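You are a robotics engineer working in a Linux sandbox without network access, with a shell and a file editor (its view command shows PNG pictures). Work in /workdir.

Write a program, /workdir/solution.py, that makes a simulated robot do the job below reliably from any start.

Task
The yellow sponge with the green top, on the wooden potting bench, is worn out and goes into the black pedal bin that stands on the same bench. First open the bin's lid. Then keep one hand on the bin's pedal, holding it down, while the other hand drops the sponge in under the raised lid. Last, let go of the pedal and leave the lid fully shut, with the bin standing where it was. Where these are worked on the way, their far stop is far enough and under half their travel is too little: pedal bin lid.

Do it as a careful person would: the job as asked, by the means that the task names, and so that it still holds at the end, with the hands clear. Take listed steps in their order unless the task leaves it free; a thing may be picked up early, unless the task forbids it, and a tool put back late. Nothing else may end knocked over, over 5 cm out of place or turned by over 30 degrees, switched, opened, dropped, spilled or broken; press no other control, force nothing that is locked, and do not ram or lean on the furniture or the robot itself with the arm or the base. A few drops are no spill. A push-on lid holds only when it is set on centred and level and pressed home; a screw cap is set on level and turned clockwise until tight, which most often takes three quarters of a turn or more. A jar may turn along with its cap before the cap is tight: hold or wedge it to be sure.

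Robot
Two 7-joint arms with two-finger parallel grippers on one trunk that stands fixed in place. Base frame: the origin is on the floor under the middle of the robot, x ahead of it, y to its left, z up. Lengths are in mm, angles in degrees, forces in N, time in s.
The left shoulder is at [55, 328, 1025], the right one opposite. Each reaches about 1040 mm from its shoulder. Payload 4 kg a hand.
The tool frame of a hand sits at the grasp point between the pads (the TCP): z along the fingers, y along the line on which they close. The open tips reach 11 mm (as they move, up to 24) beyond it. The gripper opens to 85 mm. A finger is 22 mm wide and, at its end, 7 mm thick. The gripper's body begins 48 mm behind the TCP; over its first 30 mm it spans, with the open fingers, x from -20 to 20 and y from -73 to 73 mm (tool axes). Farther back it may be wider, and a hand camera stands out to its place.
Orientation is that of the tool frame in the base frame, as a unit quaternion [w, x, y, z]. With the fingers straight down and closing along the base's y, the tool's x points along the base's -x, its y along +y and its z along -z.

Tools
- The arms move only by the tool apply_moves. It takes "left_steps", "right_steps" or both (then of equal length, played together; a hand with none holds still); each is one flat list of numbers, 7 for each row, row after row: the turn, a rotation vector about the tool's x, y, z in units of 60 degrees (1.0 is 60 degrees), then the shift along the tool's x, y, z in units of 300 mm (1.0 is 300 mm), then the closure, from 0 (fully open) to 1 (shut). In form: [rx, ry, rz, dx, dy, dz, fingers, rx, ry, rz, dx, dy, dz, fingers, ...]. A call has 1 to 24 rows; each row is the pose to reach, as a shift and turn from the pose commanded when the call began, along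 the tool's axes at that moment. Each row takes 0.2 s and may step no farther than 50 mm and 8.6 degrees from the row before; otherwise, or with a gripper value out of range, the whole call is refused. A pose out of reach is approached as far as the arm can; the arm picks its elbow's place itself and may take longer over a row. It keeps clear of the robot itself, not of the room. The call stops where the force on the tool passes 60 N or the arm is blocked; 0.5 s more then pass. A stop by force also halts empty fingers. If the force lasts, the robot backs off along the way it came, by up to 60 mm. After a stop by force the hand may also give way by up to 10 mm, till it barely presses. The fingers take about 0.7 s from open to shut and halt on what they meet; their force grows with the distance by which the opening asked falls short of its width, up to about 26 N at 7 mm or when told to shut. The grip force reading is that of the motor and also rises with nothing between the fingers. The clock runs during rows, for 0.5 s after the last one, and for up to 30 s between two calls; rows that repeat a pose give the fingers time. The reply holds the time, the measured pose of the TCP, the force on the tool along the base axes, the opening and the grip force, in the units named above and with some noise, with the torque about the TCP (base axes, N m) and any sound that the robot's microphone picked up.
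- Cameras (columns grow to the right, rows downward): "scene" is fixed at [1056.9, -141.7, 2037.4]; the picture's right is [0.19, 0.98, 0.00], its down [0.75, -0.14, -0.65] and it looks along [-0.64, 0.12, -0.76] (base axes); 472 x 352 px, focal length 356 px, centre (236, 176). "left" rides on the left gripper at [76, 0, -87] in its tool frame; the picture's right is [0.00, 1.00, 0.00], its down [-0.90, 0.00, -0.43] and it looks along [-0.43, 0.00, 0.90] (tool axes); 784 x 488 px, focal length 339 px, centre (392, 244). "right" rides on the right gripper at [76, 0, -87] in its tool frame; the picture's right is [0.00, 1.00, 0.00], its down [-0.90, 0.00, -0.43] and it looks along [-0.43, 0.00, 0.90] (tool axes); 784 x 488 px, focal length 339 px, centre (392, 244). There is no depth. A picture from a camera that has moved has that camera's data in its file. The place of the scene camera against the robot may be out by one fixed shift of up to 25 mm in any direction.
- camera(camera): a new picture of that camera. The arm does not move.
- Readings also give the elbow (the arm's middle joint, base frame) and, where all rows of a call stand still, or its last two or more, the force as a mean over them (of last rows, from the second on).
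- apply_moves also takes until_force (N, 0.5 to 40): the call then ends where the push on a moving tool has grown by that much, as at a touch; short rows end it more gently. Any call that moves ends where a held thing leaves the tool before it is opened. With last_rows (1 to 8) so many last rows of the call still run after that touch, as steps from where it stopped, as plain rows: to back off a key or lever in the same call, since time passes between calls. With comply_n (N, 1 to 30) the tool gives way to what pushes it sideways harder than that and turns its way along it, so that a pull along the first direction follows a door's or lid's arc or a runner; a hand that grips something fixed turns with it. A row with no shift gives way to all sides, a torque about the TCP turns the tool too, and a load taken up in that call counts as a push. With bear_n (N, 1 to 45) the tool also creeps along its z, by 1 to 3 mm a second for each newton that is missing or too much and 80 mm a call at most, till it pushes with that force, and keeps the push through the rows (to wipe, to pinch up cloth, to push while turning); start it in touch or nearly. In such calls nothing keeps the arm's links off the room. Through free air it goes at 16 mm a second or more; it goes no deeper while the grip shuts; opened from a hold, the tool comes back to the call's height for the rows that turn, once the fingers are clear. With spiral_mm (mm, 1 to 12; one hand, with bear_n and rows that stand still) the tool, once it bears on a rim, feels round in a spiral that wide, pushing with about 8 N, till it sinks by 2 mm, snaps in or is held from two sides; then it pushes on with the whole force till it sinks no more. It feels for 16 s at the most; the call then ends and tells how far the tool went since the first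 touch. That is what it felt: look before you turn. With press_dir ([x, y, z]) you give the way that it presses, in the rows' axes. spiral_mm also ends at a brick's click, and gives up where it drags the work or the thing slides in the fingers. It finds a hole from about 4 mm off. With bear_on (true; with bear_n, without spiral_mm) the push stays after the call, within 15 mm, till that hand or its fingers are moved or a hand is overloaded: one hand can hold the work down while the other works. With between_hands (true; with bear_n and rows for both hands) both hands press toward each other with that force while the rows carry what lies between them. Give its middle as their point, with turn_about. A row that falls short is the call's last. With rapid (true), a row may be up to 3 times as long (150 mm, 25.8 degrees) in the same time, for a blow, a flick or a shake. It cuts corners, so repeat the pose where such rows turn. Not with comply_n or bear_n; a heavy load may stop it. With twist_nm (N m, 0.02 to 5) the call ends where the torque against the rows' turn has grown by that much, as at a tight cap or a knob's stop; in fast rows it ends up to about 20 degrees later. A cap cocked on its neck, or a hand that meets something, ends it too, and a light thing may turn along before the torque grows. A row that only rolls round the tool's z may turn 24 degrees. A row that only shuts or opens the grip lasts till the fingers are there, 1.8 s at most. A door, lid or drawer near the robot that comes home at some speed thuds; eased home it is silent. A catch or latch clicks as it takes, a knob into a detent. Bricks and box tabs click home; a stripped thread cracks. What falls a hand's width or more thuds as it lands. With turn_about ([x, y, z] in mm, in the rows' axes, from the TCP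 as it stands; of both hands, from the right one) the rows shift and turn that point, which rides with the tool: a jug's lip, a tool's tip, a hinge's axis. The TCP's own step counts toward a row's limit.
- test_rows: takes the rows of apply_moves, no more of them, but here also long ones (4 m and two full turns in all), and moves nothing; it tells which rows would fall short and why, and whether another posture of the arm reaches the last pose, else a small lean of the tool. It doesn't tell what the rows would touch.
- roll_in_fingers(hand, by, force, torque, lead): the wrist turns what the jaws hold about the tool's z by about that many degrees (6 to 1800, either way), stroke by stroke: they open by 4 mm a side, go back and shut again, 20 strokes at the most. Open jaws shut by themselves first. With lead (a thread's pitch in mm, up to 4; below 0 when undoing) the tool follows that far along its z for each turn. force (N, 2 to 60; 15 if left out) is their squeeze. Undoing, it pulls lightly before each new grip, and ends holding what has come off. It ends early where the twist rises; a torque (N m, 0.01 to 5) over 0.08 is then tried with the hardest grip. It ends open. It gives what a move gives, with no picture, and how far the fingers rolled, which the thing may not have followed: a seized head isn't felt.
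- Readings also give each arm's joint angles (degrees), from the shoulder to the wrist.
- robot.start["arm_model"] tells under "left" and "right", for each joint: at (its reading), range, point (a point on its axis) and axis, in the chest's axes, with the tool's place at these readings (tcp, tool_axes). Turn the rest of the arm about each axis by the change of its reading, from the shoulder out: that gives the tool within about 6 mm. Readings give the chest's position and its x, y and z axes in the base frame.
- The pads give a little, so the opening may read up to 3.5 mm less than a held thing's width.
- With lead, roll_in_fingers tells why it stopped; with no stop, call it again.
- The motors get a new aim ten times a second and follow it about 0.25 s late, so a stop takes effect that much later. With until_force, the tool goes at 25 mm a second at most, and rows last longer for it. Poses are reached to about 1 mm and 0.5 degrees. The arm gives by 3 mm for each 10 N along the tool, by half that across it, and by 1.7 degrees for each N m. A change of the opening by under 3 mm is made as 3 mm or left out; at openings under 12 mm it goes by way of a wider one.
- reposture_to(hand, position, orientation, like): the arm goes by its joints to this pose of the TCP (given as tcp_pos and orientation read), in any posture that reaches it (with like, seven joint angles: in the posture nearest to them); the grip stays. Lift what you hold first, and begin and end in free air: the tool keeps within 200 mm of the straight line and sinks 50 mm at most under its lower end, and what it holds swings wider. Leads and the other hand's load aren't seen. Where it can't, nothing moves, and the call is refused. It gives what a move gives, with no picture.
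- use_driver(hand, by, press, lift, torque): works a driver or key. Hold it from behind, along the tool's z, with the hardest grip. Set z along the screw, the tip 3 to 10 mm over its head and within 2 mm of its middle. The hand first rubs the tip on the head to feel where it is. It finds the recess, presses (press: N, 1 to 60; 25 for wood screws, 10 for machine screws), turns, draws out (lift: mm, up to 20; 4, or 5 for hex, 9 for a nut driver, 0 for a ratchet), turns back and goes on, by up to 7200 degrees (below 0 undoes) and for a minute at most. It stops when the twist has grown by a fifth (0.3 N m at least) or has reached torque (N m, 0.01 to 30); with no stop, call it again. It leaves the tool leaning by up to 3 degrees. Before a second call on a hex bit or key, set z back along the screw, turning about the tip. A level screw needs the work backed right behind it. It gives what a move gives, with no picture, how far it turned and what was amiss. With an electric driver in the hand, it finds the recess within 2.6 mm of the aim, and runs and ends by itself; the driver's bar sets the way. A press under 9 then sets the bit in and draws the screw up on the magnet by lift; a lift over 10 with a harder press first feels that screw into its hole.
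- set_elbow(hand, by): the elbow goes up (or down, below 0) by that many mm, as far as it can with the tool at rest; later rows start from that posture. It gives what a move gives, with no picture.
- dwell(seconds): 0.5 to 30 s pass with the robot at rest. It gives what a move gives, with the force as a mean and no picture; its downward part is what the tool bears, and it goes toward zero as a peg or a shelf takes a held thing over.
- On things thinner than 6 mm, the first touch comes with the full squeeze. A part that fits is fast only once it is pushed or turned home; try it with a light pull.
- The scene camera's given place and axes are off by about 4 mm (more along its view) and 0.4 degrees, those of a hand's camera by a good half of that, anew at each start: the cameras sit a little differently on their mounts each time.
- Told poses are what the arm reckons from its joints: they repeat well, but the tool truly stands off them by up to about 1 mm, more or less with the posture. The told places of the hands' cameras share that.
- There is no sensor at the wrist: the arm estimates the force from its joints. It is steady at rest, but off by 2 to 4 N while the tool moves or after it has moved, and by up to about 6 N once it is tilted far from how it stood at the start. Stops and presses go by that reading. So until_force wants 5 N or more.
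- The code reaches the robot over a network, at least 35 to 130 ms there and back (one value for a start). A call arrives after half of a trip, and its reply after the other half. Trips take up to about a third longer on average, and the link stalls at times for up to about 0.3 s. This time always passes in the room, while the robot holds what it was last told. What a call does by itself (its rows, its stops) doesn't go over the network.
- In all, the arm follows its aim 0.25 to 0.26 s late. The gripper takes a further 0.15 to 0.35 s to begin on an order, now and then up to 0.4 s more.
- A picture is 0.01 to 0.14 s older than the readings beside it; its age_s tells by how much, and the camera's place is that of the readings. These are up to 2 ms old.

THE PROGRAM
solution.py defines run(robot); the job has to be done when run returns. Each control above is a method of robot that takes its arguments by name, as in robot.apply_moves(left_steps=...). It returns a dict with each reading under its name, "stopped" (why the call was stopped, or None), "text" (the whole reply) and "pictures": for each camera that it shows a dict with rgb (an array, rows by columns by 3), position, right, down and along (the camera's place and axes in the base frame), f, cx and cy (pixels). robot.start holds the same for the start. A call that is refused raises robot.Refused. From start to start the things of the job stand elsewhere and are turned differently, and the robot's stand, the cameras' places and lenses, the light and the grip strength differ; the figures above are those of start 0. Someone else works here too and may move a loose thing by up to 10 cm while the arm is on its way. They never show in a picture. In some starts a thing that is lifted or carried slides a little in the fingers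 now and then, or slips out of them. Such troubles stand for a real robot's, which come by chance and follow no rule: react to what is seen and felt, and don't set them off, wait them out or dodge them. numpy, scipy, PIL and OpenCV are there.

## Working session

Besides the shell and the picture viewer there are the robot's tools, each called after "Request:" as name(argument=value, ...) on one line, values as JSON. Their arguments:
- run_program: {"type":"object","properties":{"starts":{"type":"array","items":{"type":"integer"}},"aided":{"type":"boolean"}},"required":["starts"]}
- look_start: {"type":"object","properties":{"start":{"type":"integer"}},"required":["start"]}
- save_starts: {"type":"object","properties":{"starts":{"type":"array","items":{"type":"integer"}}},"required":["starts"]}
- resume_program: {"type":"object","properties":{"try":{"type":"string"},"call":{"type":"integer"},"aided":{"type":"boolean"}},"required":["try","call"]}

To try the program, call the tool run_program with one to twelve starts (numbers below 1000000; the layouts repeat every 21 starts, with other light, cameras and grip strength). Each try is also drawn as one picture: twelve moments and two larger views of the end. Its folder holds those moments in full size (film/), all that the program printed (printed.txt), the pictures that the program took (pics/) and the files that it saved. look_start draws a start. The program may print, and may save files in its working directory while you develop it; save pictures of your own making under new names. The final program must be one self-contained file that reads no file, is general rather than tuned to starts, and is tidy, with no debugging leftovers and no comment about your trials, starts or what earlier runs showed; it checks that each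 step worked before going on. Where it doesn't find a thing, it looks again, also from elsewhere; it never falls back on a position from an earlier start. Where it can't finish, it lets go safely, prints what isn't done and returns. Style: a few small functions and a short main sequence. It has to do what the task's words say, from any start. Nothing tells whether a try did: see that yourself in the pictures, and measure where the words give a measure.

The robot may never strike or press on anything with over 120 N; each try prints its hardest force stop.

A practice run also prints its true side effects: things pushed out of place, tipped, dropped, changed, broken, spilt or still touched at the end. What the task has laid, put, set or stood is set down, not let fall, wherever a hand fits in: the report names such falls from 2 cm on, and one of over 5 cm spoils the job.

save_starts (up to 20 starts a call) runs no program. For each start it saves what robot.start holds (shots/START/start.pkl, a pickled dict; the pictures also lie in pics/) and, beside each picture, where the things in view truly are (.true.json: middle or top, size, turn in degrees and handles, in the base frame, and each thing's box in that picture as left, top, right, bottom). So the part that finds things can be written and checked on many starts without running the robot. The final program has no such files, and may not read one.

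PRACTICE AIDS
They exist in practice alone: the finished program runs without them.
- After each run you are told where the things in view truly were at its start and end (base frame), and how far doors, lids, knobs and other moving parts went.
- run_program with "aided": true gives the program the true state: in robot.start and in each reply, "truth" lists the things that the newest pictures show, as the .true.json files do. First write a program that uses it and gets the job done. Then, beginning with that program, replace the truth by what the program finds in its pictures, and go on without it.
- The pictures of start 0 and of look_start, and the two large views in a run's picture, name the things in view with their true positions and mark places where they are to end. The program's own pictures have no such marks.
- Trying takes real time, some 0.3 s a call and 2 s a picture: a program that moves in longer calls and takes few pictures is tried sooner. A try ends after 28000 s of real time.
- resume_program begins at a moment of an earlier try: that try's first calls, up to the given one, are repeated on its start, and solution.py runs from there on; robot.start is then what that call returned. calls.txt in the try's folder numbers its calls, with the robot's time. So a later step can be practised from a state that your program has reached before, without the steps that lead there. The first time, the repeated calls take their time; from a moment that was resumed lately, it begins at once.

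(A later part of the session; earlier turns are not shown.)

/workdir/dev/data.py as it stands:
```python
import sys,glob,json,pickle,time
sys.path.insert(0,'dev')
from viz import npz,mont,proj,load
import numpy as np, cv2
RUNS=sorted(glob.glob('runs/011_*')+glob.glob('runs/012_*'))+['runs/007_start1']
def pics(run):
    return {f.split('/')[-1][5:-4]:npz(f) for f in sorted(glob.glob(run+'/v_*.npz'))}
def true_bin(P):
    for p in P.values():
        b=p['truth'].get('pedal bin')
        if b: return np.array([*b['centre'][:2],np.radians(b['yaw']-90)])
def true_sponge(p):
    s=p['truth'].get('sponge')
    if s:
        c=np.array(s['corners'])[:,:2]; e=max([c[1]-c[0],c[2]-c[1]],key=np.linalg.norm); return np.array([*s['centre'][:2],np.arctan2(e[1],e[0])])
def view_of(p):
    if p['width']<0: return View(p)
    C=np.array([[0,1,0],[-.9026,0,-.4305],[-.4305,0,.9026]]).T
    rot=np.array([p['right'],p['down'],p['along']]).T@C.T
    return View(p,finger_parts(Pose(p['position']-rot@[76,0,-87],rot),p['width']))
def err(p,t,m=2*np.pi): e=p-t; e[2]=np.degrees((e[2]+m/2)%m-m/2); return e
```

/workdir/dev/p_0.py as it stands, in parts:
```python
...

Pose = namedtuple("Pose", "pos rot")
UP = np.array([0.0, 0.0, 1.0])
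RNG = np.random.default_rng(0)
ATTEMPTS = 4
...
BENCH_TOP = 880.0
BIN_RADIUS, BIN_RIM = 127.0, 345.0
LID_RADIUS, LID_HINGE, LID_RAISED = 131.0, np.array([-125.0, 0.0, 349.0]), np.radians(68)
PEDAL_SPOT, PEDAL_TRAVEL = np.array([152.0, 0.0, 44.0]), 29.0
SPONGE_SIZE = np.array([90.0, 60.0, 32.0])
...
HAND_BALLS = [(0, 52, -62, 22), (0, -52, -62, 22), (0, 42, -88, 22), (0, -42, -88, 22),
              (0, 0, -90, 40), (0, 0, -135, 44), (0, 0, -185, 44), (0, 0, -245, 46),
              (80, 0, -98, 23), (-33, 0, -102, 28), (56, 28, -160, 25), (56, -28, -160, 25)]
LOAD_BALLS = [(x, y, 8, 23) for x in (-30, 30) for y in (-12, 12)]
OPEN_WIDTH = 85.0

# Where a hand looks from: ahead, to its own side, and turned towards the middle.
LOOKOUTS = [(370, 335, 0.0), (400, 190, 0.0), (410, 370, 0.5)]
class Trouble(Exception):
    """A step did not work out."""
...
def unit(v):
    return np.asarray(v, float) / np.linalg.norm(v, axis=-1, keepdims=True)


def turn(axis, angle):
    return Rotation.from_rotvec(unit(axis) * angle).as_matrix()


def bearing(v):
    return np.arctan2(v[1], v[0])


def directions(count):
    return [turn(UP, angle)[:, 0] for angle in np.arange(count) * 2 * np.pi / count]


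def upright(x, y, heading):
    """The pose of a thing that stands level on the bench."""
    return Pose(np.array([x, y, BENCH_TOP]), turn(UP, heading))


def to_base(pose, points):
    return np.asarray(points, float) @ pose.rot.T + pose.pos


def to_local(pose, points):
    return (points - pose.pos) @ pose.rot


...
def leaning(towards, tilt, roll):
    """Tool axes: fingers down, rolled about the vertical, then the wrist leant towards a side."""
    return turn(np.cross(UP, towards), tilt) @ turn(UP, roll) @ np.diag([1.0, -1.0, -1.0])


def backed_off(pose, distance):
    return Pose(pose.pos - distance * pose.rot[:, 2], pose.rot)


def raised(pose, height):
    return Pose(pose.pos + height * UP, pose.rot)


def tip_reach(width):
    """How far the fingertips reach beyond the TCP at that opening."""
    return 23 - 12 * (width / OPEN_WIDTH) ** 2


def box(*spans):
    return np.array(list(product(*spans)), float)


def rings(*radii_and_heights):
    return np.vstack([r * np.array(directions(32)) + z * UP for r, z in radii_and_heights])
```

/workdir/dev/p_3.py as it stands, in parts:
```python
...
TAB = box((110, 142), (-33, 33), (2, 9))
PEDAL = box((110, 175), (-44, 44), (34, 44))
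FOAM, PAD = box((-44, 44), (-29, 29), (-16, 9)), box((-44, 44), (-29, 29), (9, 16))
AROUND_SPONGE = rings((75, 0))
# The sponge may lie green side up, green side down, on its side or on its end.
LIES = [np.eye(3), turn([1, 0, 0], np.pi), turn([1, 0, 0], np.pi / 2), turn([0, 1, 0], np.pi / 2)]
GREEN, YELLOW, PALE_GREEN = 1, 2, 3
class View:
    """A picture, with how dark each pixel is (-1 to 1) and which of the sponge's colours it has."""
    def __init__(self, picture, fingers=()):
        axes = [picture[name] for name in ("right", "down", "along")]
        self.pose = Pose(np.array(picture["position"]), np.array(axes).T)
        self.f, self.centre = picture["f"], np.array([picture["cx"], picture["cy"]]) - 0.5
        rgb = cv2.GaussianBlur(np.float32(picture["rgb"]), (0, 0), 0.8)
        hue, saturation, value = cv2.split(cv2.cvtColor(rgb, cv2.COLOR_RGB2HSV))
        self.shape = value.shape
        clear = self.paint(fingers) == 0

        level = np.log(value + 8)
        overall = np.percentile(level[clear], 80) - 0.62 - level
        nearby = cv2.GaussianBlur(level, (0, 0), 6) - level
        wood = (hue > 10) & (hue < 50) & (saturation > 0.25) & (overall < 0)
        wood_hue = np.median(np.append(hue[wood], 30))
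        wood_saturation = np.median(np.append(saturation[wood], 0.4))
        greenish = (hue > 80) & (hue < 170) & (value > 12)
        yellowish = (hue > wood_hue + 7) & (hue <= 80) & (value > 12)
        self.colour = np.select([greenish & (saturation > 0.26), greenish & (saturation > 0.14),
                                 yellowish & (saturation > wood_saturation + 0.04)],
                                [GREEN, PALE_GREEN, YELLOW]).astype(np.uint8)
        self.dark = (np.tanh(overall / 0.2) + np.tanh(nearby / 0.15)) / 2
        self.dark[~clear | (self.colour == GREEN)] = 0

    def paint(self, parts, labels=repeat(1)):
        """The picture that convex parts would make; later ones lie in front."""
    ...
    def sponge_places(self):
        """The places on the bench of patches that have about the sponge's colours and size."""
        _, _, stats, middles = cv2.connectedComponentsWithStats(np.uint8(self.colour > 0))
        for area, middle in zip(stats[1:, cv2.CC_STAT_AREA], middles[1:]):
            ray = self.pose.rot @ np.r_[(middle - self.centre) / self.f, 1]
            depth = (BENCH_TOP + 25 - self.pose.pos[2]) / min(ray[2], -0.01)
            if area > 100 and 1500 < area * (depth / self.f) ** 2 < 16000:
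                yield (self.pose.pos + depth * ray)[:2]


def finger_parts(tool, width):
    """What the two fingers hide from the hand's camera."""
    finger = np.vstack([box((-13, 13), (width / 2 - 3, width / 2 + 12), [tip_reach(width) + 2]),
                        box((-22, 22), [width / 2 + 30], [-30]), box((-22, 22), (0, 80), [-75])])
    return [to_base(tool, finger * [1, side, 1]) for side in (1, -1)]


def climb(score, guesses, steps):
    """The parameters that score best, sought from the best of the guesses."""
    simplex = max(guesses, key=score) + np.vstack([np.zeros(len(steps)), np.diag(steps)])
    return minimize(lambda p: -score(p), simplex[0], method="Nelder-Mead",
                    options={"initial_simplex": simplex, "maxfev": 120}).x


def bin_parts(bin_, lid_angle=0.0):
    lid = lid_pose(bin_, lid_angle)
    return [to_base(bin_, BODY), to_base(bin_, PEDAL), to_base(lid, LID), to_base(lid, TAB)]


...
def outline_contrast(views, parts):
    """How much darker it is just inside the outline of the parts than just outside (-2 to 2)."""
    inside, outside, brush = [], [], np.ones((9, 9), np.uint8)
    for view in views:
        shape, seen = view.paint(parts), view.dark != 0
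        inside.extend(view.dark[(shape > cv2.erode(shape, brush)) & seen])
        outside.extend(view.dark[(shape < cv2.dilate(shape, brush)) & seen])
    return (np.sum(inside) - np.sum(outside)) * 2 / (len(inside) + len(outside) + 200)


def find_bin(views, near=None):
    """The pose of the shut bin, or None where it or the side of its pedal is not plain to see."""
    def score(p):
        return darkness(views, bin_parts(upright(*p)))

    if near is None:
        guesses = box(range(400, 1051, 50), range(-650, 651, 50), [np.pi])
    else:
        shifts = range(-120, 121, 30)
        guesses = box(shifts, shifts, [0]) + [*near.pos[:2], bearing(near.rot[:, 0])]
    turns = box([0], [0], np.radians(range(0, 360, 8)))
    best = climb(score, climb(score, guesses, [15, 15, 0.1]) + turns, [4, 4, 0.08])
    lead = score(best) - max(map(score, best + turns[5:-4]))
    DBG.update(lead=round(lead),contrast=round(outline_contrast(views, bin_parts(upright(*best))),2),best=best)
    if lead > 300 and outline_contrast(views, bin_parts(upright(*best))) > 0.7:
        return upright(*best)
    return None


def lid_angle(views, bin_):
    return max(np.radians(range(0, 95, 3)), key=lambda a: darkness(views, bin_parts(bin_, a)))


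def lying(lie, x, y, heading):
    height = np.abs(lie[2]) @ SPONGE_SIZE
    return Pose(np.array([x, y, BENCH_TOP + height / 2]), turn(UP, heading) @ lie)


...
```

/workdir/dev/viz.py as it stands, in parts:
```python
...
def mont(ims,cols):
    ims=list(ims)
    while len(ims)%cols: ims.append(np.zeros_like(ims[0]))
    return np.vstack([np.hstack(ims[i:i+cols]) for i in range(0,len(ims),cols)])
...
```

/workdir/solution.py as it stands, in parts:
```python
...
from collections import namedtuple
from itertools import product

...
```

View /workdir/pics/o.png

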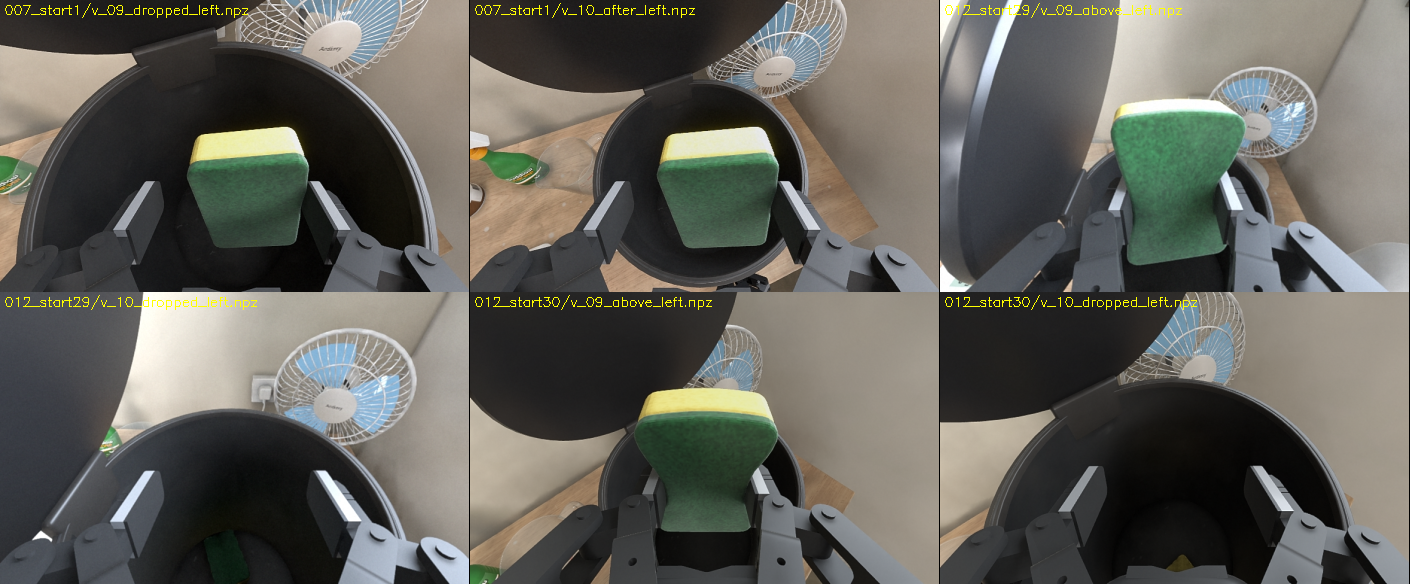

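```bash
cd /workdir; sed -i 's/brush = \[\], \[\], np.ones((9, 9)/brush = [], [], np.ones((15, 15)/; s/upright(\*best))) > 0.7:/upright(*best))) > 0.5:/' dev/p_3.py
cat > dev/p_1.py <<'E'


# ---------------------------------------------------------------- planning

class Arm:
    """One arm: its kinematics, for many postures at once, and its shape as balls."""

    def __init__(self, start, side):
        model = start["arm_model"][side]
        chest = Pose(np.array(start["chest position"]), np.array(start["chest axes"]).T)
        self.zero = np.radians(model["at"])
        self.low, self.high = (np.radians(model["range"]) + [0.12, -0.12]).T
        self.points = to_base(chest, model["point"])
        self.axes = unit(np.array(model["axis"]) @ chest.rot.T)
        tool_rot = Rotation.from_matrix(chest.rot @ np.array(model["tool_axes"]).T).as_matrix()
        self.tool = Pose(to_base(chest, model["tcp"]), tool_rot)

    def forward(self, q):
        """Tool poses, joint places and joint axes for rows of joint angles."""
        rot, shift = np.tile(np.eye(3), (len(q), 1, 1)), np.zeros((len(q), 3))
        points, axes = [], []
        for point, axis, angle in zip(self.points, self.axes, (q - self.zero).T):
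            points.append(rot @ point + shift)
            axes.append(rot @ axis)
            rot = rot @ Rotation.from_rotvec(np.outer(angle, axis)).as_matrix()
            shift = points[-1] - rot @ point
        tool = Pose(rot @ self.tool.pos + shift, rot @ self.tool.rot)
        return tool, np.stack(points, 1), np.stack(axes, 1)

    def solve(self, goal, q):
        """Joint angles near q that reach the goal poses, and which of them do."""
        for _ in range(30):
            tool, points, axes = self.forward(q)
            spin = Rotation.from_matrix(goal.rot @ tool.rot.swapaxes(1, 2)).as_rotvec()
            error = np.hstack([(goal.pos - tool.pos) / 300, spin])
            effects = np.concatenate([np.cross(axes, tool.pos[:, None] - points) / 300, axes], 2)
            damped = effects.swapaxes(1, 2) @ effects + 1e-3 * np.eye(6)
            step = (effects @ np.linalg.solve(damped, error[..., None]))[..., 0]
            step /= np.maximum(1, np.abs(step).max(1, keepdims=True) / 0.4)
            q = np.clip(q + step, self.low, self.high)
        return q, np.abs(error).max(1) < 3e-3

    def balls(self, q, width, laden=False):
        """Middles (postures x balls x 3) and radii of balls that hold the arm, fingertips first."""
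        tool, points, _ = self.forward(q)
        fingers = [(0, side * (width / 2 + out), z, radius)
                   for out, z, radius in ((2, tip_reach(width) - 11, 11), (8, -22, 14))
                   for side in (1, -1)]
        hand = np.array(fingers + HAND_BALLS + (LOAD_BALLS if laden else []))
        middles = [tool.pos[:, None] + hand[:, :3] @ tool.rot.swapaxes(1, 2)]
        for a, b, count in ((1, 3, 7), (3, 5, 5)):
            share = np.linspace(0, 1, count + 1)[1:, None]
            middles.append(points[:, a, None] * (1 - share) + points[:, b, None] * share)
        return np.hstack(middles), np.r_[hand[:, 3], [55] * 6, 66, [50] * 4, 58]


def gap_to_box(points, pose, corners):
    p = to_local(pose, points)
    return np.linalg.norm(p - np.clip(p, corners.min(0), corners.max(0)), axis=-1)


def gap_to_bin(points, bin_, lid_angles):
    """Distances of points from the bin's wall, its lid and the lid's tab."""
    p = to_local(bin_, points)
    off_wall = np.hypot(p[..., 0], p[..., 1]) - (BIN_RADIUS - 6)
    gaps = [np.hypot(off_wall, np.maximum(p[..., 2] - BIN_RIM + 6, 0)) - 8]
    for lid in (lid_pose(bin_, angle) for angle in lid_angles):
        p = to_local(lid, points)
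        off_disc = np.maximum(np.hypot(p[..., 0], p[..., 1]) - (LID_RADIUS - 16), 0)
        gaps.append(np.hypot(off_disc, np.maximum(np.abs(p[..., 2] - 15) - 6, 0)) - 18)
        gaps.append(gap_to_box(points, lid, TAB) - 6)
    return np.min(gaps, 0)


def gaps_to_room(points, bin_):
    """Distances of points from the bench, the robot's mast and the bounds of the work space.

    The work space ends a little behind the bin; until that is found, it ends at the hands.
    """
    x, y, z = np.moveaxis(points, -1, 0)
    mast = np.hypot(np.hypot(x + 30, y), np.maximum(z - 1500, 0)) - 35
    head = np.linalg.norm(points - [-30, 0, 1545], axis=-1) - 120
    if bin_ is None:
        back = np.maximum(400 - x, z - BENCH_TOP - 470)
    else:
        back = np.linalg.norm(bin_.pos[:2]) + 130 - points[..., :2] @ unit(bin_.pos[:2])
    return [z - BENCH_TOP, np.minimum(mast, head), y + 480, 680 - y, x + 200, back]


def clearance(arm, width, laden, other, bin_, lid_angles):
    """A function that gives, for postures of the arm, each ball's gap to each obstacle."""
    def gaps(q):
        middles, radii = arm.balls(q, width, laden)
        found = gaps_to_room(middles, bin_)
        found.append((np.linalg.norm(middles[:, :, None] - other[0], axis=-1) - other[1]).min(-1))
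        if bin_ is not None:
            found.append(gap_to_bin(middles, bin_, lid_angles))
            if width > 5:  # only shut fingers are meant to touch the pedal
                found.append(gap_to_box(middles, bin_, PEDAL))
        found = np.stack(found, -1) - radii[:, None]
        found[:, :2, 0] = np.inf  # the fingertips are meant to come near the bench
        return found.reshape(len(q), -1)
    return gaps


def best_option(arm, now, gaps, options):
    """Of options (cost, poses passed one after the other), the one with most room to spare.

    Gives its poses and a posture for each of them.
    """
    options = list(options)
    options *= max(4, 1200 // len(options))
    middle, spread = np.radians([[0, 20, 0, 90, 0, 40, 0], [60, 20, 70, 30, 110, 60, 170]])
    q = middle + spread * RNG.uniform(-1, 1, (len(options), 7))
    q[:len(options) // 4] = now
    cost = np.array([option[0] for option in options], float)
    postures = []
    for poses in zip(*(option[1] for option in options)):
        before = q if postures else now
        q, reached = arm.solve(Pose(*map(np.array, zip(*poses))), q)
        gap, to_limit = gaps(q), np.minimum(q - arm.low, arm.high - q)
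        cost += np.exp((25 - np.maximum(gap, 0)) / 15).sum(1) + np.exp(1 - to_limit / 0.12).sum(1)
        cost += (0.6 if postures else 0.1) * ((q - before) ** 2).sum(1)
        cost[~reached | (gap.min(1) < 2)] = np.inf
        postures.append(q)
    best = np.argmin(cost)
    if cost[best] == np.inf:
        raise Trouble("there is no room for the arm")
    return options[best][1], [q[best] for q in postures]


def plan_route(arm, start, goal, gaps):
    """Postures that lead from start to goal, in straight joint moves that keep clear."""
    allowed = np.minimum(25, gaps(np.array([start, goal])).min(0) - 3)

    def is_free(a, b):
        count = int(np.abs(b - a).max() / 0.03) + 2
        return all((gaps(np.linspace(a, b, n)) > allowed).all() for n in (6, count))

    if is_free(start, goal):
        return [start, goal]
    for spread in (0.15, 0.3, 0.5, 0.8):
        share = RNG.uniform(0, 1, (500, 1)) + RNG.normal(0, spread, (500, 7))
        vias = start + np.clip(share, 0, 1) * (goal - start) + RNG.normal(0, spread, (500, 7))
        vias = np.clip(vias, arm.low, arm.high)
        vias = vias[(gaps(vias) > allowed).all(1)]
        length = np.linalg.norm(vias - start, axis=1) + np.linalg.norm(vias - goal, axis=1)
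        vias = vias[np.argsort(length)]
        firsts = np.array([is_free(start, via) for via in vias], bool)
        lasts = np.array([is_free(via, goal) for via in vias], bool)
        if (firsts & lasts).any():
            return [start, vias[firsts & lasts][0], goal]
        for first, last in product(vias[firsts][:12], vias[lasts][:12]):
            if is_free(first, last):
                return [start, first, last, goal]
    raise Trouble("there is no clear way for the arm")
E
python3 - <<'E'
s=open('/workdir/dev/p_3.py').read()
a=s.index('def lying(')
s=s[:a]+'''def size_of(sponge):
    """The sponge's length, width and height, the way it lies."""
    return np.abs(sponge.lie) @ SPONGE_SIZE


def likeness(view, sponge):
    """How well the colours at and around a place agree with the sponge being there (0 to 1)."""
    pose = Pose(to_base(sponge.foot, size_of(sponge) * UP / 2), sponge.foot.rot @ sponge.lie)
    parts, labels = [to_base(pose, FOAM), to_base(pose, PAD)], [YELLOW, GREEN]
    if to_local(pose, view.pose.pos)[2] < PAD[:, 2].min():
        parts, labels = parts[::-1], labels[::-1]
    model = view.paint(parts, labels)
    around = (view.paint([pose.pos + AROUND_SPONGE]) | model) > 0
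    model, seen = model[around], view.colour[around]
    agreed = np.sum((model > 0) & (seen > 0)) + np.sum((model > 0) & (seen == model))
    return agreed / (2 * np.sum((model > 0) | (seen > 0)) + 1)


def find_sponge(views, near=None):
    """The sponge, or None. A fair likeness counts only in two views or near where it just was."""
    found = []
    for view in views:
        for (x, y), lie in product(view.sponge_places(), LIES):
            best = climb(lambda p: likeness(view, Sponge(upright(*p), lie)),
                         box([x], [y], np.radians(range(0, 360, 20))), [5, 5, 0.15])
            sponge = Sponge(upright(*best), lie)
            first, second = sorted([0] + [likeness(v, sponge) for v in views], reverse=True)[:2]
            expected = near is not None and np.linalg.norm(sponge.foot.pos - near.foot.pos) < 150
            if first > 0.8 or (first > 0.55 and (second > 0.45 or expected)):
                found.append((first, sponge))
    return max(found, key=lambda pair: pair[0])[1] if found else None


def sponge_share(view, tool, zone):
    """How much of a zone at the fingers has the sponge's colours."""
    return np.mean(view.colour[view.paint([to_base(tool, zone)]) > 0] > 0)
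'''
s=s.replace('''LIES = [np.eye(3), turn([1, 0, 0], np.pi), turn([1, 0, 0], np.pi / 2), turn([0, 1, 0], np.pi / 2)]''','''LIES = [turn([1, 0, 0], roll * np.pi) @ turn(UP, spin * np.pi)
        for roll, spin in ((0, 0), (1, 0), (0.5, 0), (0.5, 0.5))]''')
s=s.replace('''AROUND_SPONGE = rings((75, 0))
''','''AROUND_SPONGE = rings((75, 0))
BETWEEN_PADS, AROUND_PADS = box((-15, 15), (-12, 12), [0]), box((-45, 45), (-45, 45), [10])
''')
s=s.replace("    DBG.update(lead=round(lead),contrast=round(outline_contrast(views, bin_parts(upright(*best))),2),best=best)\n","")
open('/workdir/dev/p_3.py','w').write(s)
s=open('/workdir/dev/p_0.py').read()
s=s.replace('''Pose = namedtuple("Pose", "pos rot")
''','''Pose = namedtuple("Pose", "pos rot")
Sponge = namedtuple("Sponge", "foot lie")
''')
open('/workdir/dev/p_0.py','w').write(s)
E
cat > dev/p_2.py <<'E'


# ---------------------------------------------------------------- moving

class World:
    """What is known at present: the robot's readings, the bin, its lid's angle and the sponge."""

    def __init__(self, robot):
        self.robot, self.readings = robot, dict(robot.start)
        self.hands = {side: Hand(self, side) for side in ("right", "left")}
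        self.bin, self.lid, self.sponge = None, 0.0, None

    def look(self, camera, fingers=()):
        picture = self.robot.camera(camera=camera)["pictures"][camera]
        return View(picture, fingers)


class Hand:
    """One hand with its arm. way_out is the pose to come back to while it is down among things."""

    def __init__(self, world, side):
        self.world, self.side, self.arm = world, side, Arm(world.robot.start, side)
        self.closure, self.way_out = 0.0, None

    def read(self, name):
        return np.array(self.world.readings[f"{self.side}_{name}"])

    @property
    def other(self):
        return self.world.hands["left" if self.side == "right" else "right"]

    @property
    def pose(self):
        rot = Rotation.from_quat(np.roll(self.read("orientation"), -1)).as_matrix()
        return Pose(self.read("tcp_pos"), rot)

    @property
    def posture(self):
        return np.radians(self.read("joint angles"))

    @property
    def laden(self):
        return self.read("gripper_force") > 1.5 and self.read("width") > 10

    def lookout(self, ahead, aside, inwards):
        """A posture high over the bench's edge, with the camera on top and looking down."""
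        sign = 1 if self.side == "left" else -1
        goal = Pose(np.array([ahead, sign * aside, BENCH_TOP + 540]),
                    turn(UP, -sign * inwards) @ leaning([-1, 0, 0], np.pi / 4, 0))
        return self.arm.solve(goal, np.radians([[0, -10, 0, 65, 0, 85, 0]]))[0][0]

    def clearance(self, width=None, laden=False, other_at=None, lid_angles=None):
        """The gaps function for this arm, as things stand or else as given."""
        other = self.other
        postures = np.array(other_at or [other.posture])
        middles, radii = other.arm.balls(postures, other.read("width"), other.laden)
        return clearance(self.arm, self.read("width") if width is None else width,
                         laden or self.laden, (np.vstack(middles), np.tile(radii, len(postures))),
                         self.world.bin, lid_angles or [self.world.lid])

    def choose(self, options, **conditions):
        return best_option(self.arm, self.posture, self.clearance(**conditions), options)

    def command(self, control, **arguments):
        """Works a control and tells why it stopped early, if it did."""
        reply = getattr(self.world.robot, control)(**arguments)
        self.world.readings.update(reply)
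        return reply["stopped"]

    def play(self, rows, **limits):
        steps = [float(x) for row in rows for x in (*row, self.closure)]
        return self.command("apply_moves", **{f"{self.side}_steps": steps}, **limits)

    def glide(self, goal, step=25, **limits):
        """Moves the tool straight to a pose nearby."""
        now = self.pose
        shift = to_local(now, goal.pos)
        spin = Rotation.from_matrix(now.rot.T @ goal.rot).as_rotvec(degrees=True)
        count = min(24, int(max(np.linalg.norm(shift) / step, np.linalg.norm(spin) / 5)) + 1)
        shares = np.linspace(0, 1, count + 1)[1:, None]
        return self.play(shares * np.r_[spin / 60, shift / 300], **limits)

    def reach_in(self, goal):
        """Goes on to a pose among things, giving up at a touch short of it."""
        self.way_out = self.pose
        self.glide(goal, until_force=12)
        if np.linalg.norm(self.pose.pos - goal.pos) > 6:
            raise Trouble(f"something is in the way of the {self.side} hand")

    def back_out(self):
        for _ in range(3):
            if self.way_out is not None and not self.glide(self.way_out):
                self.way_out = None

    def grip(self, width):
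        self.closure = 1 - width / OPEN_WIDTH
        self.play(np.zeros((3, 6)))

    def travel(self, goal):
        """Goes to a posture along a route that keeps clear."""
        if np.abs(goal - self.posture).max() < 0.003:
            return
        route = plan_route(self.arm, self.posture, goal, self.clearance())
        for a, b in zip(route, route[1:]):
            for q in np.linspace(a, b, int(np.abs(b - a).max() / 0.7) + 2)[1:]:
                tool = self.arm.forward(q[None])[0]
                orientation = np.roll(Rotation.from_matrix(tool.rot[0]).as_quat(), 1)
                stopped = self.command(
                    "reposture_to", hand=self.side, position=tool.pos[0].tolist(),
                    orientation=orientation.tolist(), like=np.degrees(q).tolist())
                if stopped:
                    raise Trouble(f"the {self.side} arm stopped: {stopped}")

    def look(self):
        return self.world.look(self.side, finger_parts(self.pose, self.read("width")))

    def sees_sponge(self, zone):
        """How much of a zone at the fingers has the sponge's colours."""
        view = self.look()
        return np.mean(view.colour[view.paint([to_base(self.pose, zone)]) > 0] > 0)
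E
python3 - <<'E'
s=open('/workdir/dev/p_3.py').read()
s=s[:s.index('\n\ndef sponge_share')]
open('/workdir/dev/p_3.py','w').write(s)
E
cat > dev/p_4.py <<'E'


# ---------------------------------------------------------------- the poses to choose from

def grasp_options(sponge):
    """Across the sponge's width, from above, with the fingertips just clear of the bench."""
    length, width, height = size_of(sponge)
    for pitch, sideways, roll, along in product(np.radians([0, 15, -15, 30, -30, 45, -45]),
                                                np.radians([0, 8, -8, 16, -16]), (0, np.pi),
                                                (0, 1, -1, 2, -2)):
        rot = sponge.foot.rot @ turn([1, 0, 0], sideways) @ leaning([1, 0, 0], pitch, roll)
        lowest = 3 + np.abs(rot[2]) @ [11, width / 2 + 3, 21]
        grasp = Pose(to_base(sponge.foot, [along * length / 7.5, 0, max(lowest, height - 20)]), rot)
        yield 12 * pitch ** 2 + 150 * sideways ** 2 + along ** 2, [backed_off(grasp, 130), grasp]


def press_options(bin_):
    """Shut fingertips on the pedal, the wrist leaning away from the bin."""
    for towards, tilt, roll in product(directions(16), np.radians([25, 35, 45]), range(8)):
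        if towards[0] > 0.1:
            rot = bin_.rot @ leaning(towards, tilt, roll * np.pi / 4)
            touch = backed_off(Pose(to_base(bin_, PEDAL_SPOT) + 5 * UP, rot), tip_reach(0))
            yield 6 * tilt ** 2, [backed_off(touch, 110), raised(touch, -PEDAL_TRAVEL)]


def wait_options(bin_, sponge, shoulder):
    """Beside the bin's rim and over the bench, near where the sponge lay."""
    spot = sponge.foot.pos + 40 * unit(bin_.pos * [1, 1, 0])
    for towards, away, height, tilt in product(directions(24), (220, 260, 300, 350), (30, 90),
                                               (0.4, 0.9)):
        pos = bin_.pos + away * towards + (BIN_RIM + height) * UP
        back = unit((shoulder - pos) * [1, 1, 0])
        cost = (np.linalg.norm((pos - spot)[:2]) / 40) ** 2
        yield cost, [Pose(pos, leaning(back, tilt, bearing(-back)))]


def drop_options(bin_):
    """In the bin's mouth; the flatter the hand, the higher it has to stay."""
    slants = [(20, 10, 0), (35, 10, 5), (50, 15, 10), (65, 25, 30), (75, 35, 45)]
    for towards, (tilt_degrees, off, height), roll in product(directions(16), slants, range(-2, 3)):
        tilt = np.radians(tilt_degrees)
        rot = bin_.rot @ leaning(towards, tilt, bearing(-towards) + roll * np.pi / 4)
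        drop = Pose(to_base(bin_, off * towards + [5, 0, BIN_RIM + height]), rot)
        yield 4 * tilt ** 2, [raised(backed_off(drop, 60), 60), drop]
E
cat > dev/p_5.py <<'E'


# ---------------------------------------------------------------- the steps

def look_around(world, lookout):
    for hand in world.hands.values():
        hand.travel(hand.lookout(*lookout))
    return [hand.look() for hand in world.hands.values()]


def survey(world):
    """Finds the bin and the sponge, looking again from elsewhere while one is missing."""
    views = []
    for lookout in LOOKOUTS:
        views += look_around(world, lookout)
        bin_, sponge = find_bin(views), find_sponge(views)
        world.bin = bin_ or world.bin
        if bin_ and sponge:
            world.sponge = sponge
            return
    raise Trouble(f"the {'sponge' if bin_ else 'bin with its pedal'} is not to be seen")


def share_out(world):
    """The hand for the sponge and the hand for the pedal: each on its own side if that works."""
    hands = [world.hands["left"], world.hands["right"]]
    if bearing(world.sponge.foot.pos) < bearing(world.bin.pos):
        hands.reverse()
    for carrier, presser in (hands, hands[::-1]):
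        with suppress(Trouble):
            carrier.choose(grasp_options(world.sponge), width=opening_for(world.sponge))
            _, pressing = presser.choose(press_options(world.bin), width=0)
            carrier.choose(drop_options(world.bin), laden=True, other_at=pressing[1:],
                           lid_angles=[LID_RAISED])
            return carrier, presser
    raise Trouble("the hands cannot reach the sponge, the pedal and the bin's mouth")


def opening_for(sponge):
    return size_of(sponge)[1] + 18


def moved_by(before, after, reach):
    """How far a level thing has moved, counting its turn at that reach from its middle."""
    turned = np.linalg.norm(np.cross(before.rot[:, 0], after.rot[:, 0]))
    return np.linalg.norm(after.pos - before.pos) + reach * turned


def aim_at_sponge(world, hand):
    """Brings the open hand over the sponge, following it if it is moved. Gives the grasp."""
    for _ in range(5):
        before = world.sponge
        hand.grip(opening_for(before))
        (_, grasp), postures = hand.choose(grasp_options(before))
        hand.travel(postures[0])
        world.sponge = find_sponge([hand.look()], before)
        if world.sponge is None:
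            break
        if world.sponge.lie is before.lie and moved_by(before.foot, world.sponge.foot, 40) < 6:
            return Pose(grasp.pos + world.sponge.foot.pos - before.foot.pos, grasp.rot)
    raise Trouble("the sponge is not where it was")


def pick_up(world, hand):
    """Takes the sponge in a light grip and lifts it."""
    hand.reach_in(aim_at_sponge(world, hand))
    if hand.sees_sponge(BETWEEN_PADS) < 0.7:
        raise Trouble("the sponge is not between the fingers")
    hand.grip(0.73 * size_of(world.sponge)[1])
    hand.back_out()
    if not hand.laden:
        raise Trouble("the sponge did not come up with the hand")


def aim_at_pedal(world, hand):
    """Brings the shut hand over the pedal, with the other one clear of it and of the lid.

    Gives the pose in which the pedal is at its stop.
    """
    carrier = hand.other
    hand.grip(0)
    for _ in range(3):
        before = world.bin
        (_, bottom), postures = hand.choose(press_options(before),
                                            other_at=[carrier.lookout(*LOOKOUTS[0])])
        _, (aside,) = carrier.choose(wait_options(before, world.sponge, carrier.arm.points[1]),
                                     other_at=postures, lid_angles=np.linspace(0, LID_RAISED, 5).tolist())
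        carrier.travel(aside)
        hand.travel(postures[0])
        seen = find_bin([hand.look()], before)
        if seen is None:
            break
        world.bin = seen
        shift = to_base(seen, PEDAL_SPOT) - to_base(before, PEDAL_SPOT)
        if np.linalg.norm(shift) < 12:
            return Pose(bottom.pos + shift, bottom.rot)
    raise Trouble("the pedal is not where it was")


def press_pedal(world, hand):
    """Presses the pedal slowly to its stop and stays there."""
    bottom = aim_at_pedal(world, hand)
    hand.reach_in(raised(bottom, PEDAL_TRAVEL + 6))
    unloaded = hand.read("contact_force")[2]
    world.lid = LID_RAISED
    hand.glide(bottom, step=3)
    for _ in range(6):
        height = hand.pose.pos[2]
        hand.glide(raised(hand.pose, -3))
        push = hand.read("contact_force")[2] - unloaded
        if height - hand.pose.pos[2] < 1 or push > 45:
            break
    if push < 3 or abs(hand.pose.pos[2] - bottom.pos[2]) > 8:
        raise Trouble("the pedal did not go down to its stop")


def drop_in(world, hand):
    """Brings the sponge under the raised lid and lets it go in the bin's mouth."""
    if not hand.laden:
        raise Trouble("the sponge has slipped out of the fingers")
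    (_, drop), postures = hand.choose(drop_options(world.bin), width=OPEN_WIDTH)
    hand.travel(postures[0])
    if lid_angle([hand.look(), world.look("scene")], world.bin) < 0.7 * LID_RAISED:
        raise Trouble("the lid is not raised")
    hand.reach_in(drop)
    hand.grip(OPEN_WIDTH)
    if hand.sees_sponge(AROUND_PADS) > 0.25:
        raise Trouble("the sponge clings to the fingers")


def put_back(world, hand):
    """Sets a sponge that is still in the hand down where it lay."""
    (_, grasp), postures = hand.choose(grasp_options(world.sponge), width=opening_for(world.sponge))
    hand.travel(postures[0])
    hand.way_out = hand.pose
    hand.glide(grasp, until_force=8)
    hand.grip(opening_for(world.sponge))
    hand.back_out()


def withdraw(world, carrier, presser):
    """Takes the one hand out from under the lid, eases the pedal up and takes the other away."""
    carrier.back_out()
    if world.lid:
        carrier.travel(carrier.lookout(*LOOKOUTS[0]))
        presser.glide(raised(presser.pose, 24), step=2.5)
        presser.glide(raised(presser.pose, 20), step=1)
        world.lid = 0.0
    presser.back_out()
    presser.travel(presser.lookout(*LOOKOUTS[0]))
    if carrier.laden:
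        put_back(world, carrier)
E
cat > dev/t11.py <<'E'
exec(open('dev/data.py').read()); exec(open('dev/p_0.py').read()+open('dev/p_3.py').read())
C=np.array([[0,1,0],[-.9026,0,-.4305],[-.4305,0,.9026]]).T
for r in RUNS:
    P=pics(r); out=[]; t=true_bin(P)
    for k,z in (('grasp_left',BETWEEN_PADS),('lifted_left',BETWEEN_PADS),('dropped_left',AROUND_PADS),('after_left',AROUND_PADS),('lifted_left',AROUND_PADS)):
        p=P[k]; v=view_of(p); rot=v.pose.rot@C.T; tool=Pose(p['position']-rot@[76,0,-87],rot)
        out.append('%.2f'%np.mean(v.colour[v.paint([to_base(tool,z)])>0]>0))
    S=[view_of(P['survey_left']),view_of(P['survey_right'])]; E=[view_of(P['end_left']),view_of(P['end_right'])]
    print(r[9:],*out,'%.2f'%outline_contrast(S,bin_parts(upright(*t))),find_bin(S) is not None,find_sponge(S) is not None,'end',find_bin(E,upright(*t)) is not None,find_sponge(E) is not None)
E
python3 dev/t11.py
```

```text
start0 1.00 1.00 0.01 0.06 0.58 0.69 True True end True False
start15 1.00 1.00 0.42 0.44 0.62 0.95 True True end True False
start17 1.00 1.00 0.21 0.25 0.67 1.00 True True end True False
start19 1.00 1.00 0.10 0.08 0.62 1.07 True True end True False
start3 0.99 0.00 0.00 0.00 0.14 1.09 True True end True True
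start7 1.00 1.00 0.30 0.07 0.63 0.65 True True end True False
start23 1.00 1.00 0.17 0.21 0.67 0.86 True True end True False
start24 1.00 1.00 0.26 0.27 0.48 0.84 True True end True False
start26 1.00 1.00 0.23 0.11 0.70 0.96 True True end True False
start27 1.00 1.00 0.13 0.08 0.66 0.93 True True end True False
start29 1.00 1.00 0.17 0.10 0.67 1.04 True True end True True
start30 1.00 1.00 0.00 0.00 0.67 0.90 True True end True False
start31 1.00 1.00 0.29 0.19 0.68 0.95 True True end True False
start32 1.00 1.00 0.15 0.12 0.64 1.00 True True end True False
start33 1.00 1.00 0.34 0.17 0.60 0.84 True True end True False
start34 1.00 1.00 0.20 0.11 0.63 0.63 True True end True False
start1 1.00 0.92 0.59 0.57 0.47 0.77 True True end True False
```

```bash
cd /workdir; cat > dev/t12.py <<'E'
exec(open('dev/data.py').read()); exec(open('dev/p_0.py').read()+open('dev/p_3.py').read())
P=pics('runs/012_start29'); E=[view_of(P['end_left']),view_of(P['end_right'])]; s=find_sponge(E); print(s,[likeness(v,s) for v in E])
ims=[]
for p in (P['end_left'],P['end_right'],pics('runs/011_start15')['dropped_left'],pics('runs/012_start33')['dropped_left']):
    v=view_of(p); im=p['rgb'][:,:,::-1].copy(); o=im.copy(); o[v.colour==1]=(0,255,0); o[v.colour==2]=(0,255,255); o[v.colour==3]=(255,0,255); ims+=[cv2.resize(x,None,fx=.6,fy=.6,interpolation=cv2.INTER_AREA) for x in (im,o)]
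cv2.imwrite('pics/o.png',mont(ims,4))
E
python3 dev/t12.py
```

```text
Sponge(foot=Pose(pos=array([ 676.95244891, 1170.66185686,  880.        ]), rot=array([[-0.6378118 ,  0.77019225,  0.        ],
       [-0.77019225, -0.6378118 ,  0.        ],
       [ 0.        ,  0.        ,  1.        ]])), lie=array([[ 2.22044605e-16, -1.00000000e+00,  0.00000000e+00],
       [ 2.22044605e-16,  4.93038066e-32, -1.00000000e+00],
       [ 1.00000000e+00,  2.22044605e-16,  2.22044605e-16]])) [np.float64(0.9433962264150944), np.float64(0.0)]
```

View /workdir/pics/o.png

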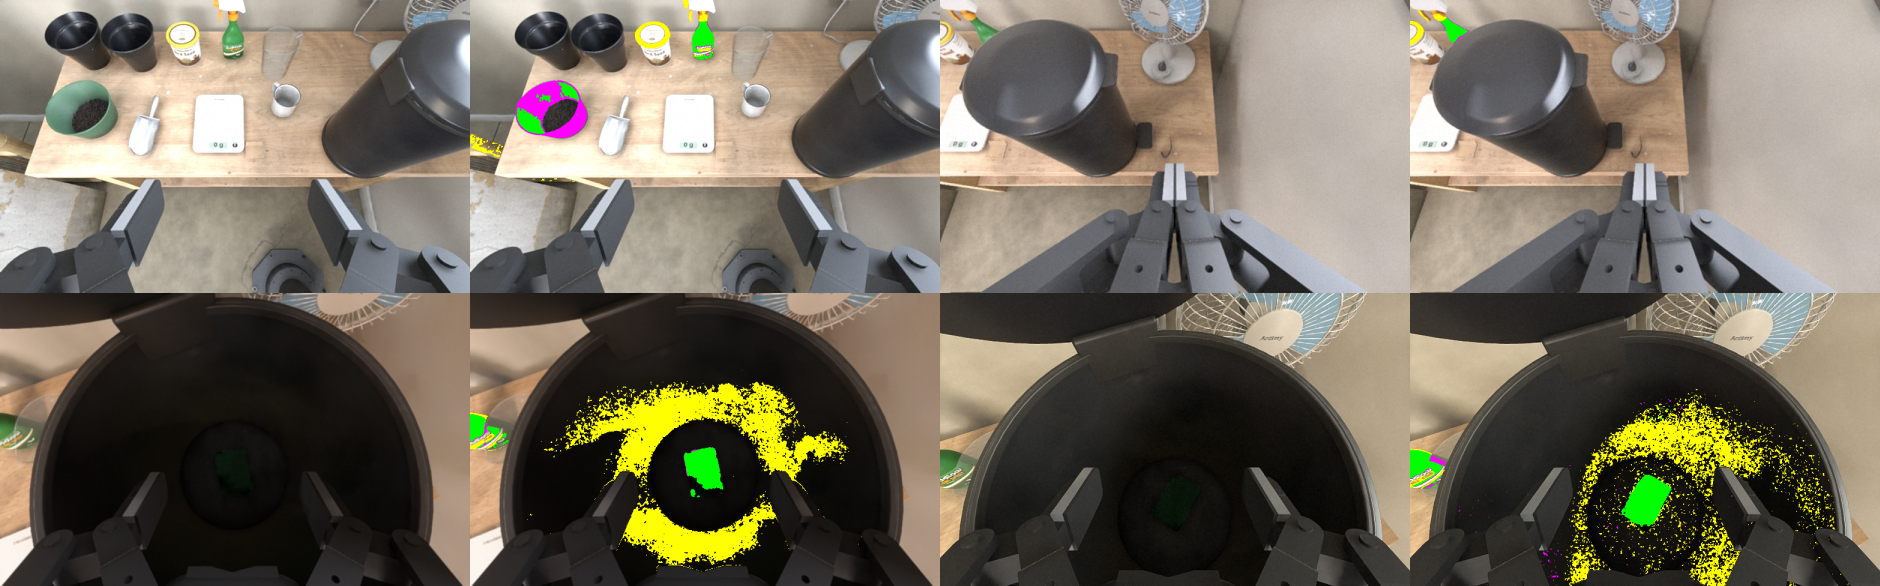

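```bash
cd /workdir; python3 - <<'E'
s=open('dev/p_3.py').read()
s=s.replace("yellowish = (hue > wood_hue + 7) & (hue <= 80) & (value > 12)","yellowish = (hue > wood_hue + 7) & (hue <= 80) & (value > 50)")
s=s.replace('''            if area > 100 and 1500 < area * (depth / self.f) ** 2 < 16000:
                yield (self.pose.pos + depth * ray)[:2]
''','''            place = (self.pose.pos + depth * ray)[:2]
            if 1500 < area * (depth / self.f) ** 2 < 16000 and np.linalg.norm(place) < REACH:
                yield place
''')
s=s.replace('''    around = (view.paint([pose.pos''','''    if model[[0, -1]].any() or model[:, [0, -1]].any():
        return 0.0
    around = (view.paint([pose.pos''')
open('dev/p_3.py','w').write(s)
s=open('dev/p_0.py').read()
s=s.replace("OPEN_WIDTH = 85.0\n","OPEN_WIDTH, REACH = 85.0, 950.0\n").replace("from itertools","from contextlib import suppress\nfrom itertools")
open('dev/p_0.py','w').write(s)
s=open('dev/p_2.py').read()
s=s.replace('''        self.bin, self.lid, self.sponge = None, 0.0, None
''','''        self.carrier, self.presser = self.hands["left"], self.hands["right"]
        self.bin, self.lid, self.sponge = None, 0.0, None
''').replace('''"""What is known at present: the robot's readings, the bin, its lid's angle and the sponge."""''','''"""What is known at present: readings, the hands' roles, the bin, its lid's angle, the sponge."""''')
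open('dev/p_2.py','w').write(s)
s=open('dev/p_5.py').read()
s=s.replace('''"""The hand for the sponge and the hand for the pedal: each on its own side if that works."""''','''"""Gives one hand the sponge and the other the pedal, each on its own side if that works."""''')
s=s.replace('''            return carrier, presser
''','''            world.carrier, world.presser = carrier, presser
            return
''')
s=s.replace('''def withdraw(world, carrier, presser):
    """Takes the one hand out from under the lid, eases the pedal up and takes the other away."""
''','''def throw_away(world):
    survey(world)
    share_out(world)
    pick_up(world, world.carrier)
    press_pedal(world, world.presser)
    drop_in(world, world.carrier)


def withdraw(world):
    """Takes the one hand out from under the lid, eases the pedal up and takes the other away."""
    carrier, presser = world.carrier, world.presser
''')
s+='''

def check_sponge_gone(world):
    if find_sponge(look_around(world, LOOKOUTS[0])):
        raise Trouble("the sponge is still on the bench")


def check_bin(world):
    views = look_around(world, LOOKOUTS[0])
    seen = find_bin(views, world.bin) or world.bin
    if lid_angle(views, seen) > np.radians(7):
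        raise Trouble("the lid is not fully shut")
    if outline_contrast(views, bin_parts(seen)) < 0.4 or moved_by(world.bin, seen, 100) > 40:
        raise Trouble("the bin does not stand where it was")


def worked(step, world):
    try:
        step(world)
    except (Trouble, world.robot.Refused) as trouble:
        print(f"Trouble: {trouble}.")
        return False
    return True


def run(robot):
    world = World(robot)
    for _ in range(ATTEMPTS):
        thrown = worked(throw_away, world)
        if not any(worked(withdraw, world) for _ in range(3)):
            print("Not done: the hands are not clear and the lid may be open.")
            return
        if thrown and worked(check_sponge_gone, world):
            if worked(check_bin, world):
                print("Done: the sponge is in the bin and the lid is shut.")
            else:
                print("Not done: the sponge is in the bin, but the bin is not as it should be.")
            return
    print("Not done: the sponge is not known to be in the bin.")
'''
open('dev/p_5.py','w').write(s)
E
cat > dev/build.sh <<'E'
cd /workdir; cat dev/p_0.py dev/p_3.py dev/p_1.py dev/p_2.py dev/p_4.py dev/p_5.py $1 > solution.py; python3 -m pyflakes solution.py 2>/dev/null; python3 -c "import solution"; wc -l solution.py
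E
sh dev/build.sh; python3 dev/t11.py
```

```text
778 solution.py
start0 1.00 1.00 0.00 0.00 0.58 0.69 True True end True False
start15 1.00 1.00 0.06 0.05 0.62 0.95 True True end True False
start17 1.00 1.00 0.06 0.04 0.67 1.00 True True end True False
start19 1.00 1.00 0.02 0.02 0.62 1.07 True True end True False
start3 0.99 0.00 0.00 0.00 0.14 1.09 True True end True True
start7 1.00 1.00 0.07 0.02 0.63 0.65 True True end True False
start23 1.00 1.00 0.05 0.04 0.67 0.86 True True end True False
start24 1.00 1.00 0.07 0.04 0.48 0.84 True True end True False
start26 1.00 1.00 0.12 0.07 0.70 0.96 True True end True False
start27 1.00 1.00 0.05 0.03 0.66 0.93 True True end True False
start29 1.00 1.00 0.11 0.07 0.67 1.04 True True end True False
start30 1.00 1.00 0.00 0.00 0.67 0.90 True True end True False
start31 1.00 1.00 0.08 0.05 0.68 0.95 True True end True False
start32 1.00 1.00 0.08 0.05 0.64 1.00 True True end True False
start33 1.00 1.00 0.08 0.05 0.60 0.84 True True end True False
start34 1.00 1.00 0.15 0.06 0.63 0.63 True True end True False
start1 1.00 0.92 0.50 0.49 0.46 0.77 True True end True False
```

```bash
cd /workdir; sed -i 's/sees_sponge(AROUND_PADS) > 0.25/sees_sponge(AROUND_PADS) > 0.3/' dev/p_5.py; sh dev/build.sh
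```

```text
778 solution.py
```

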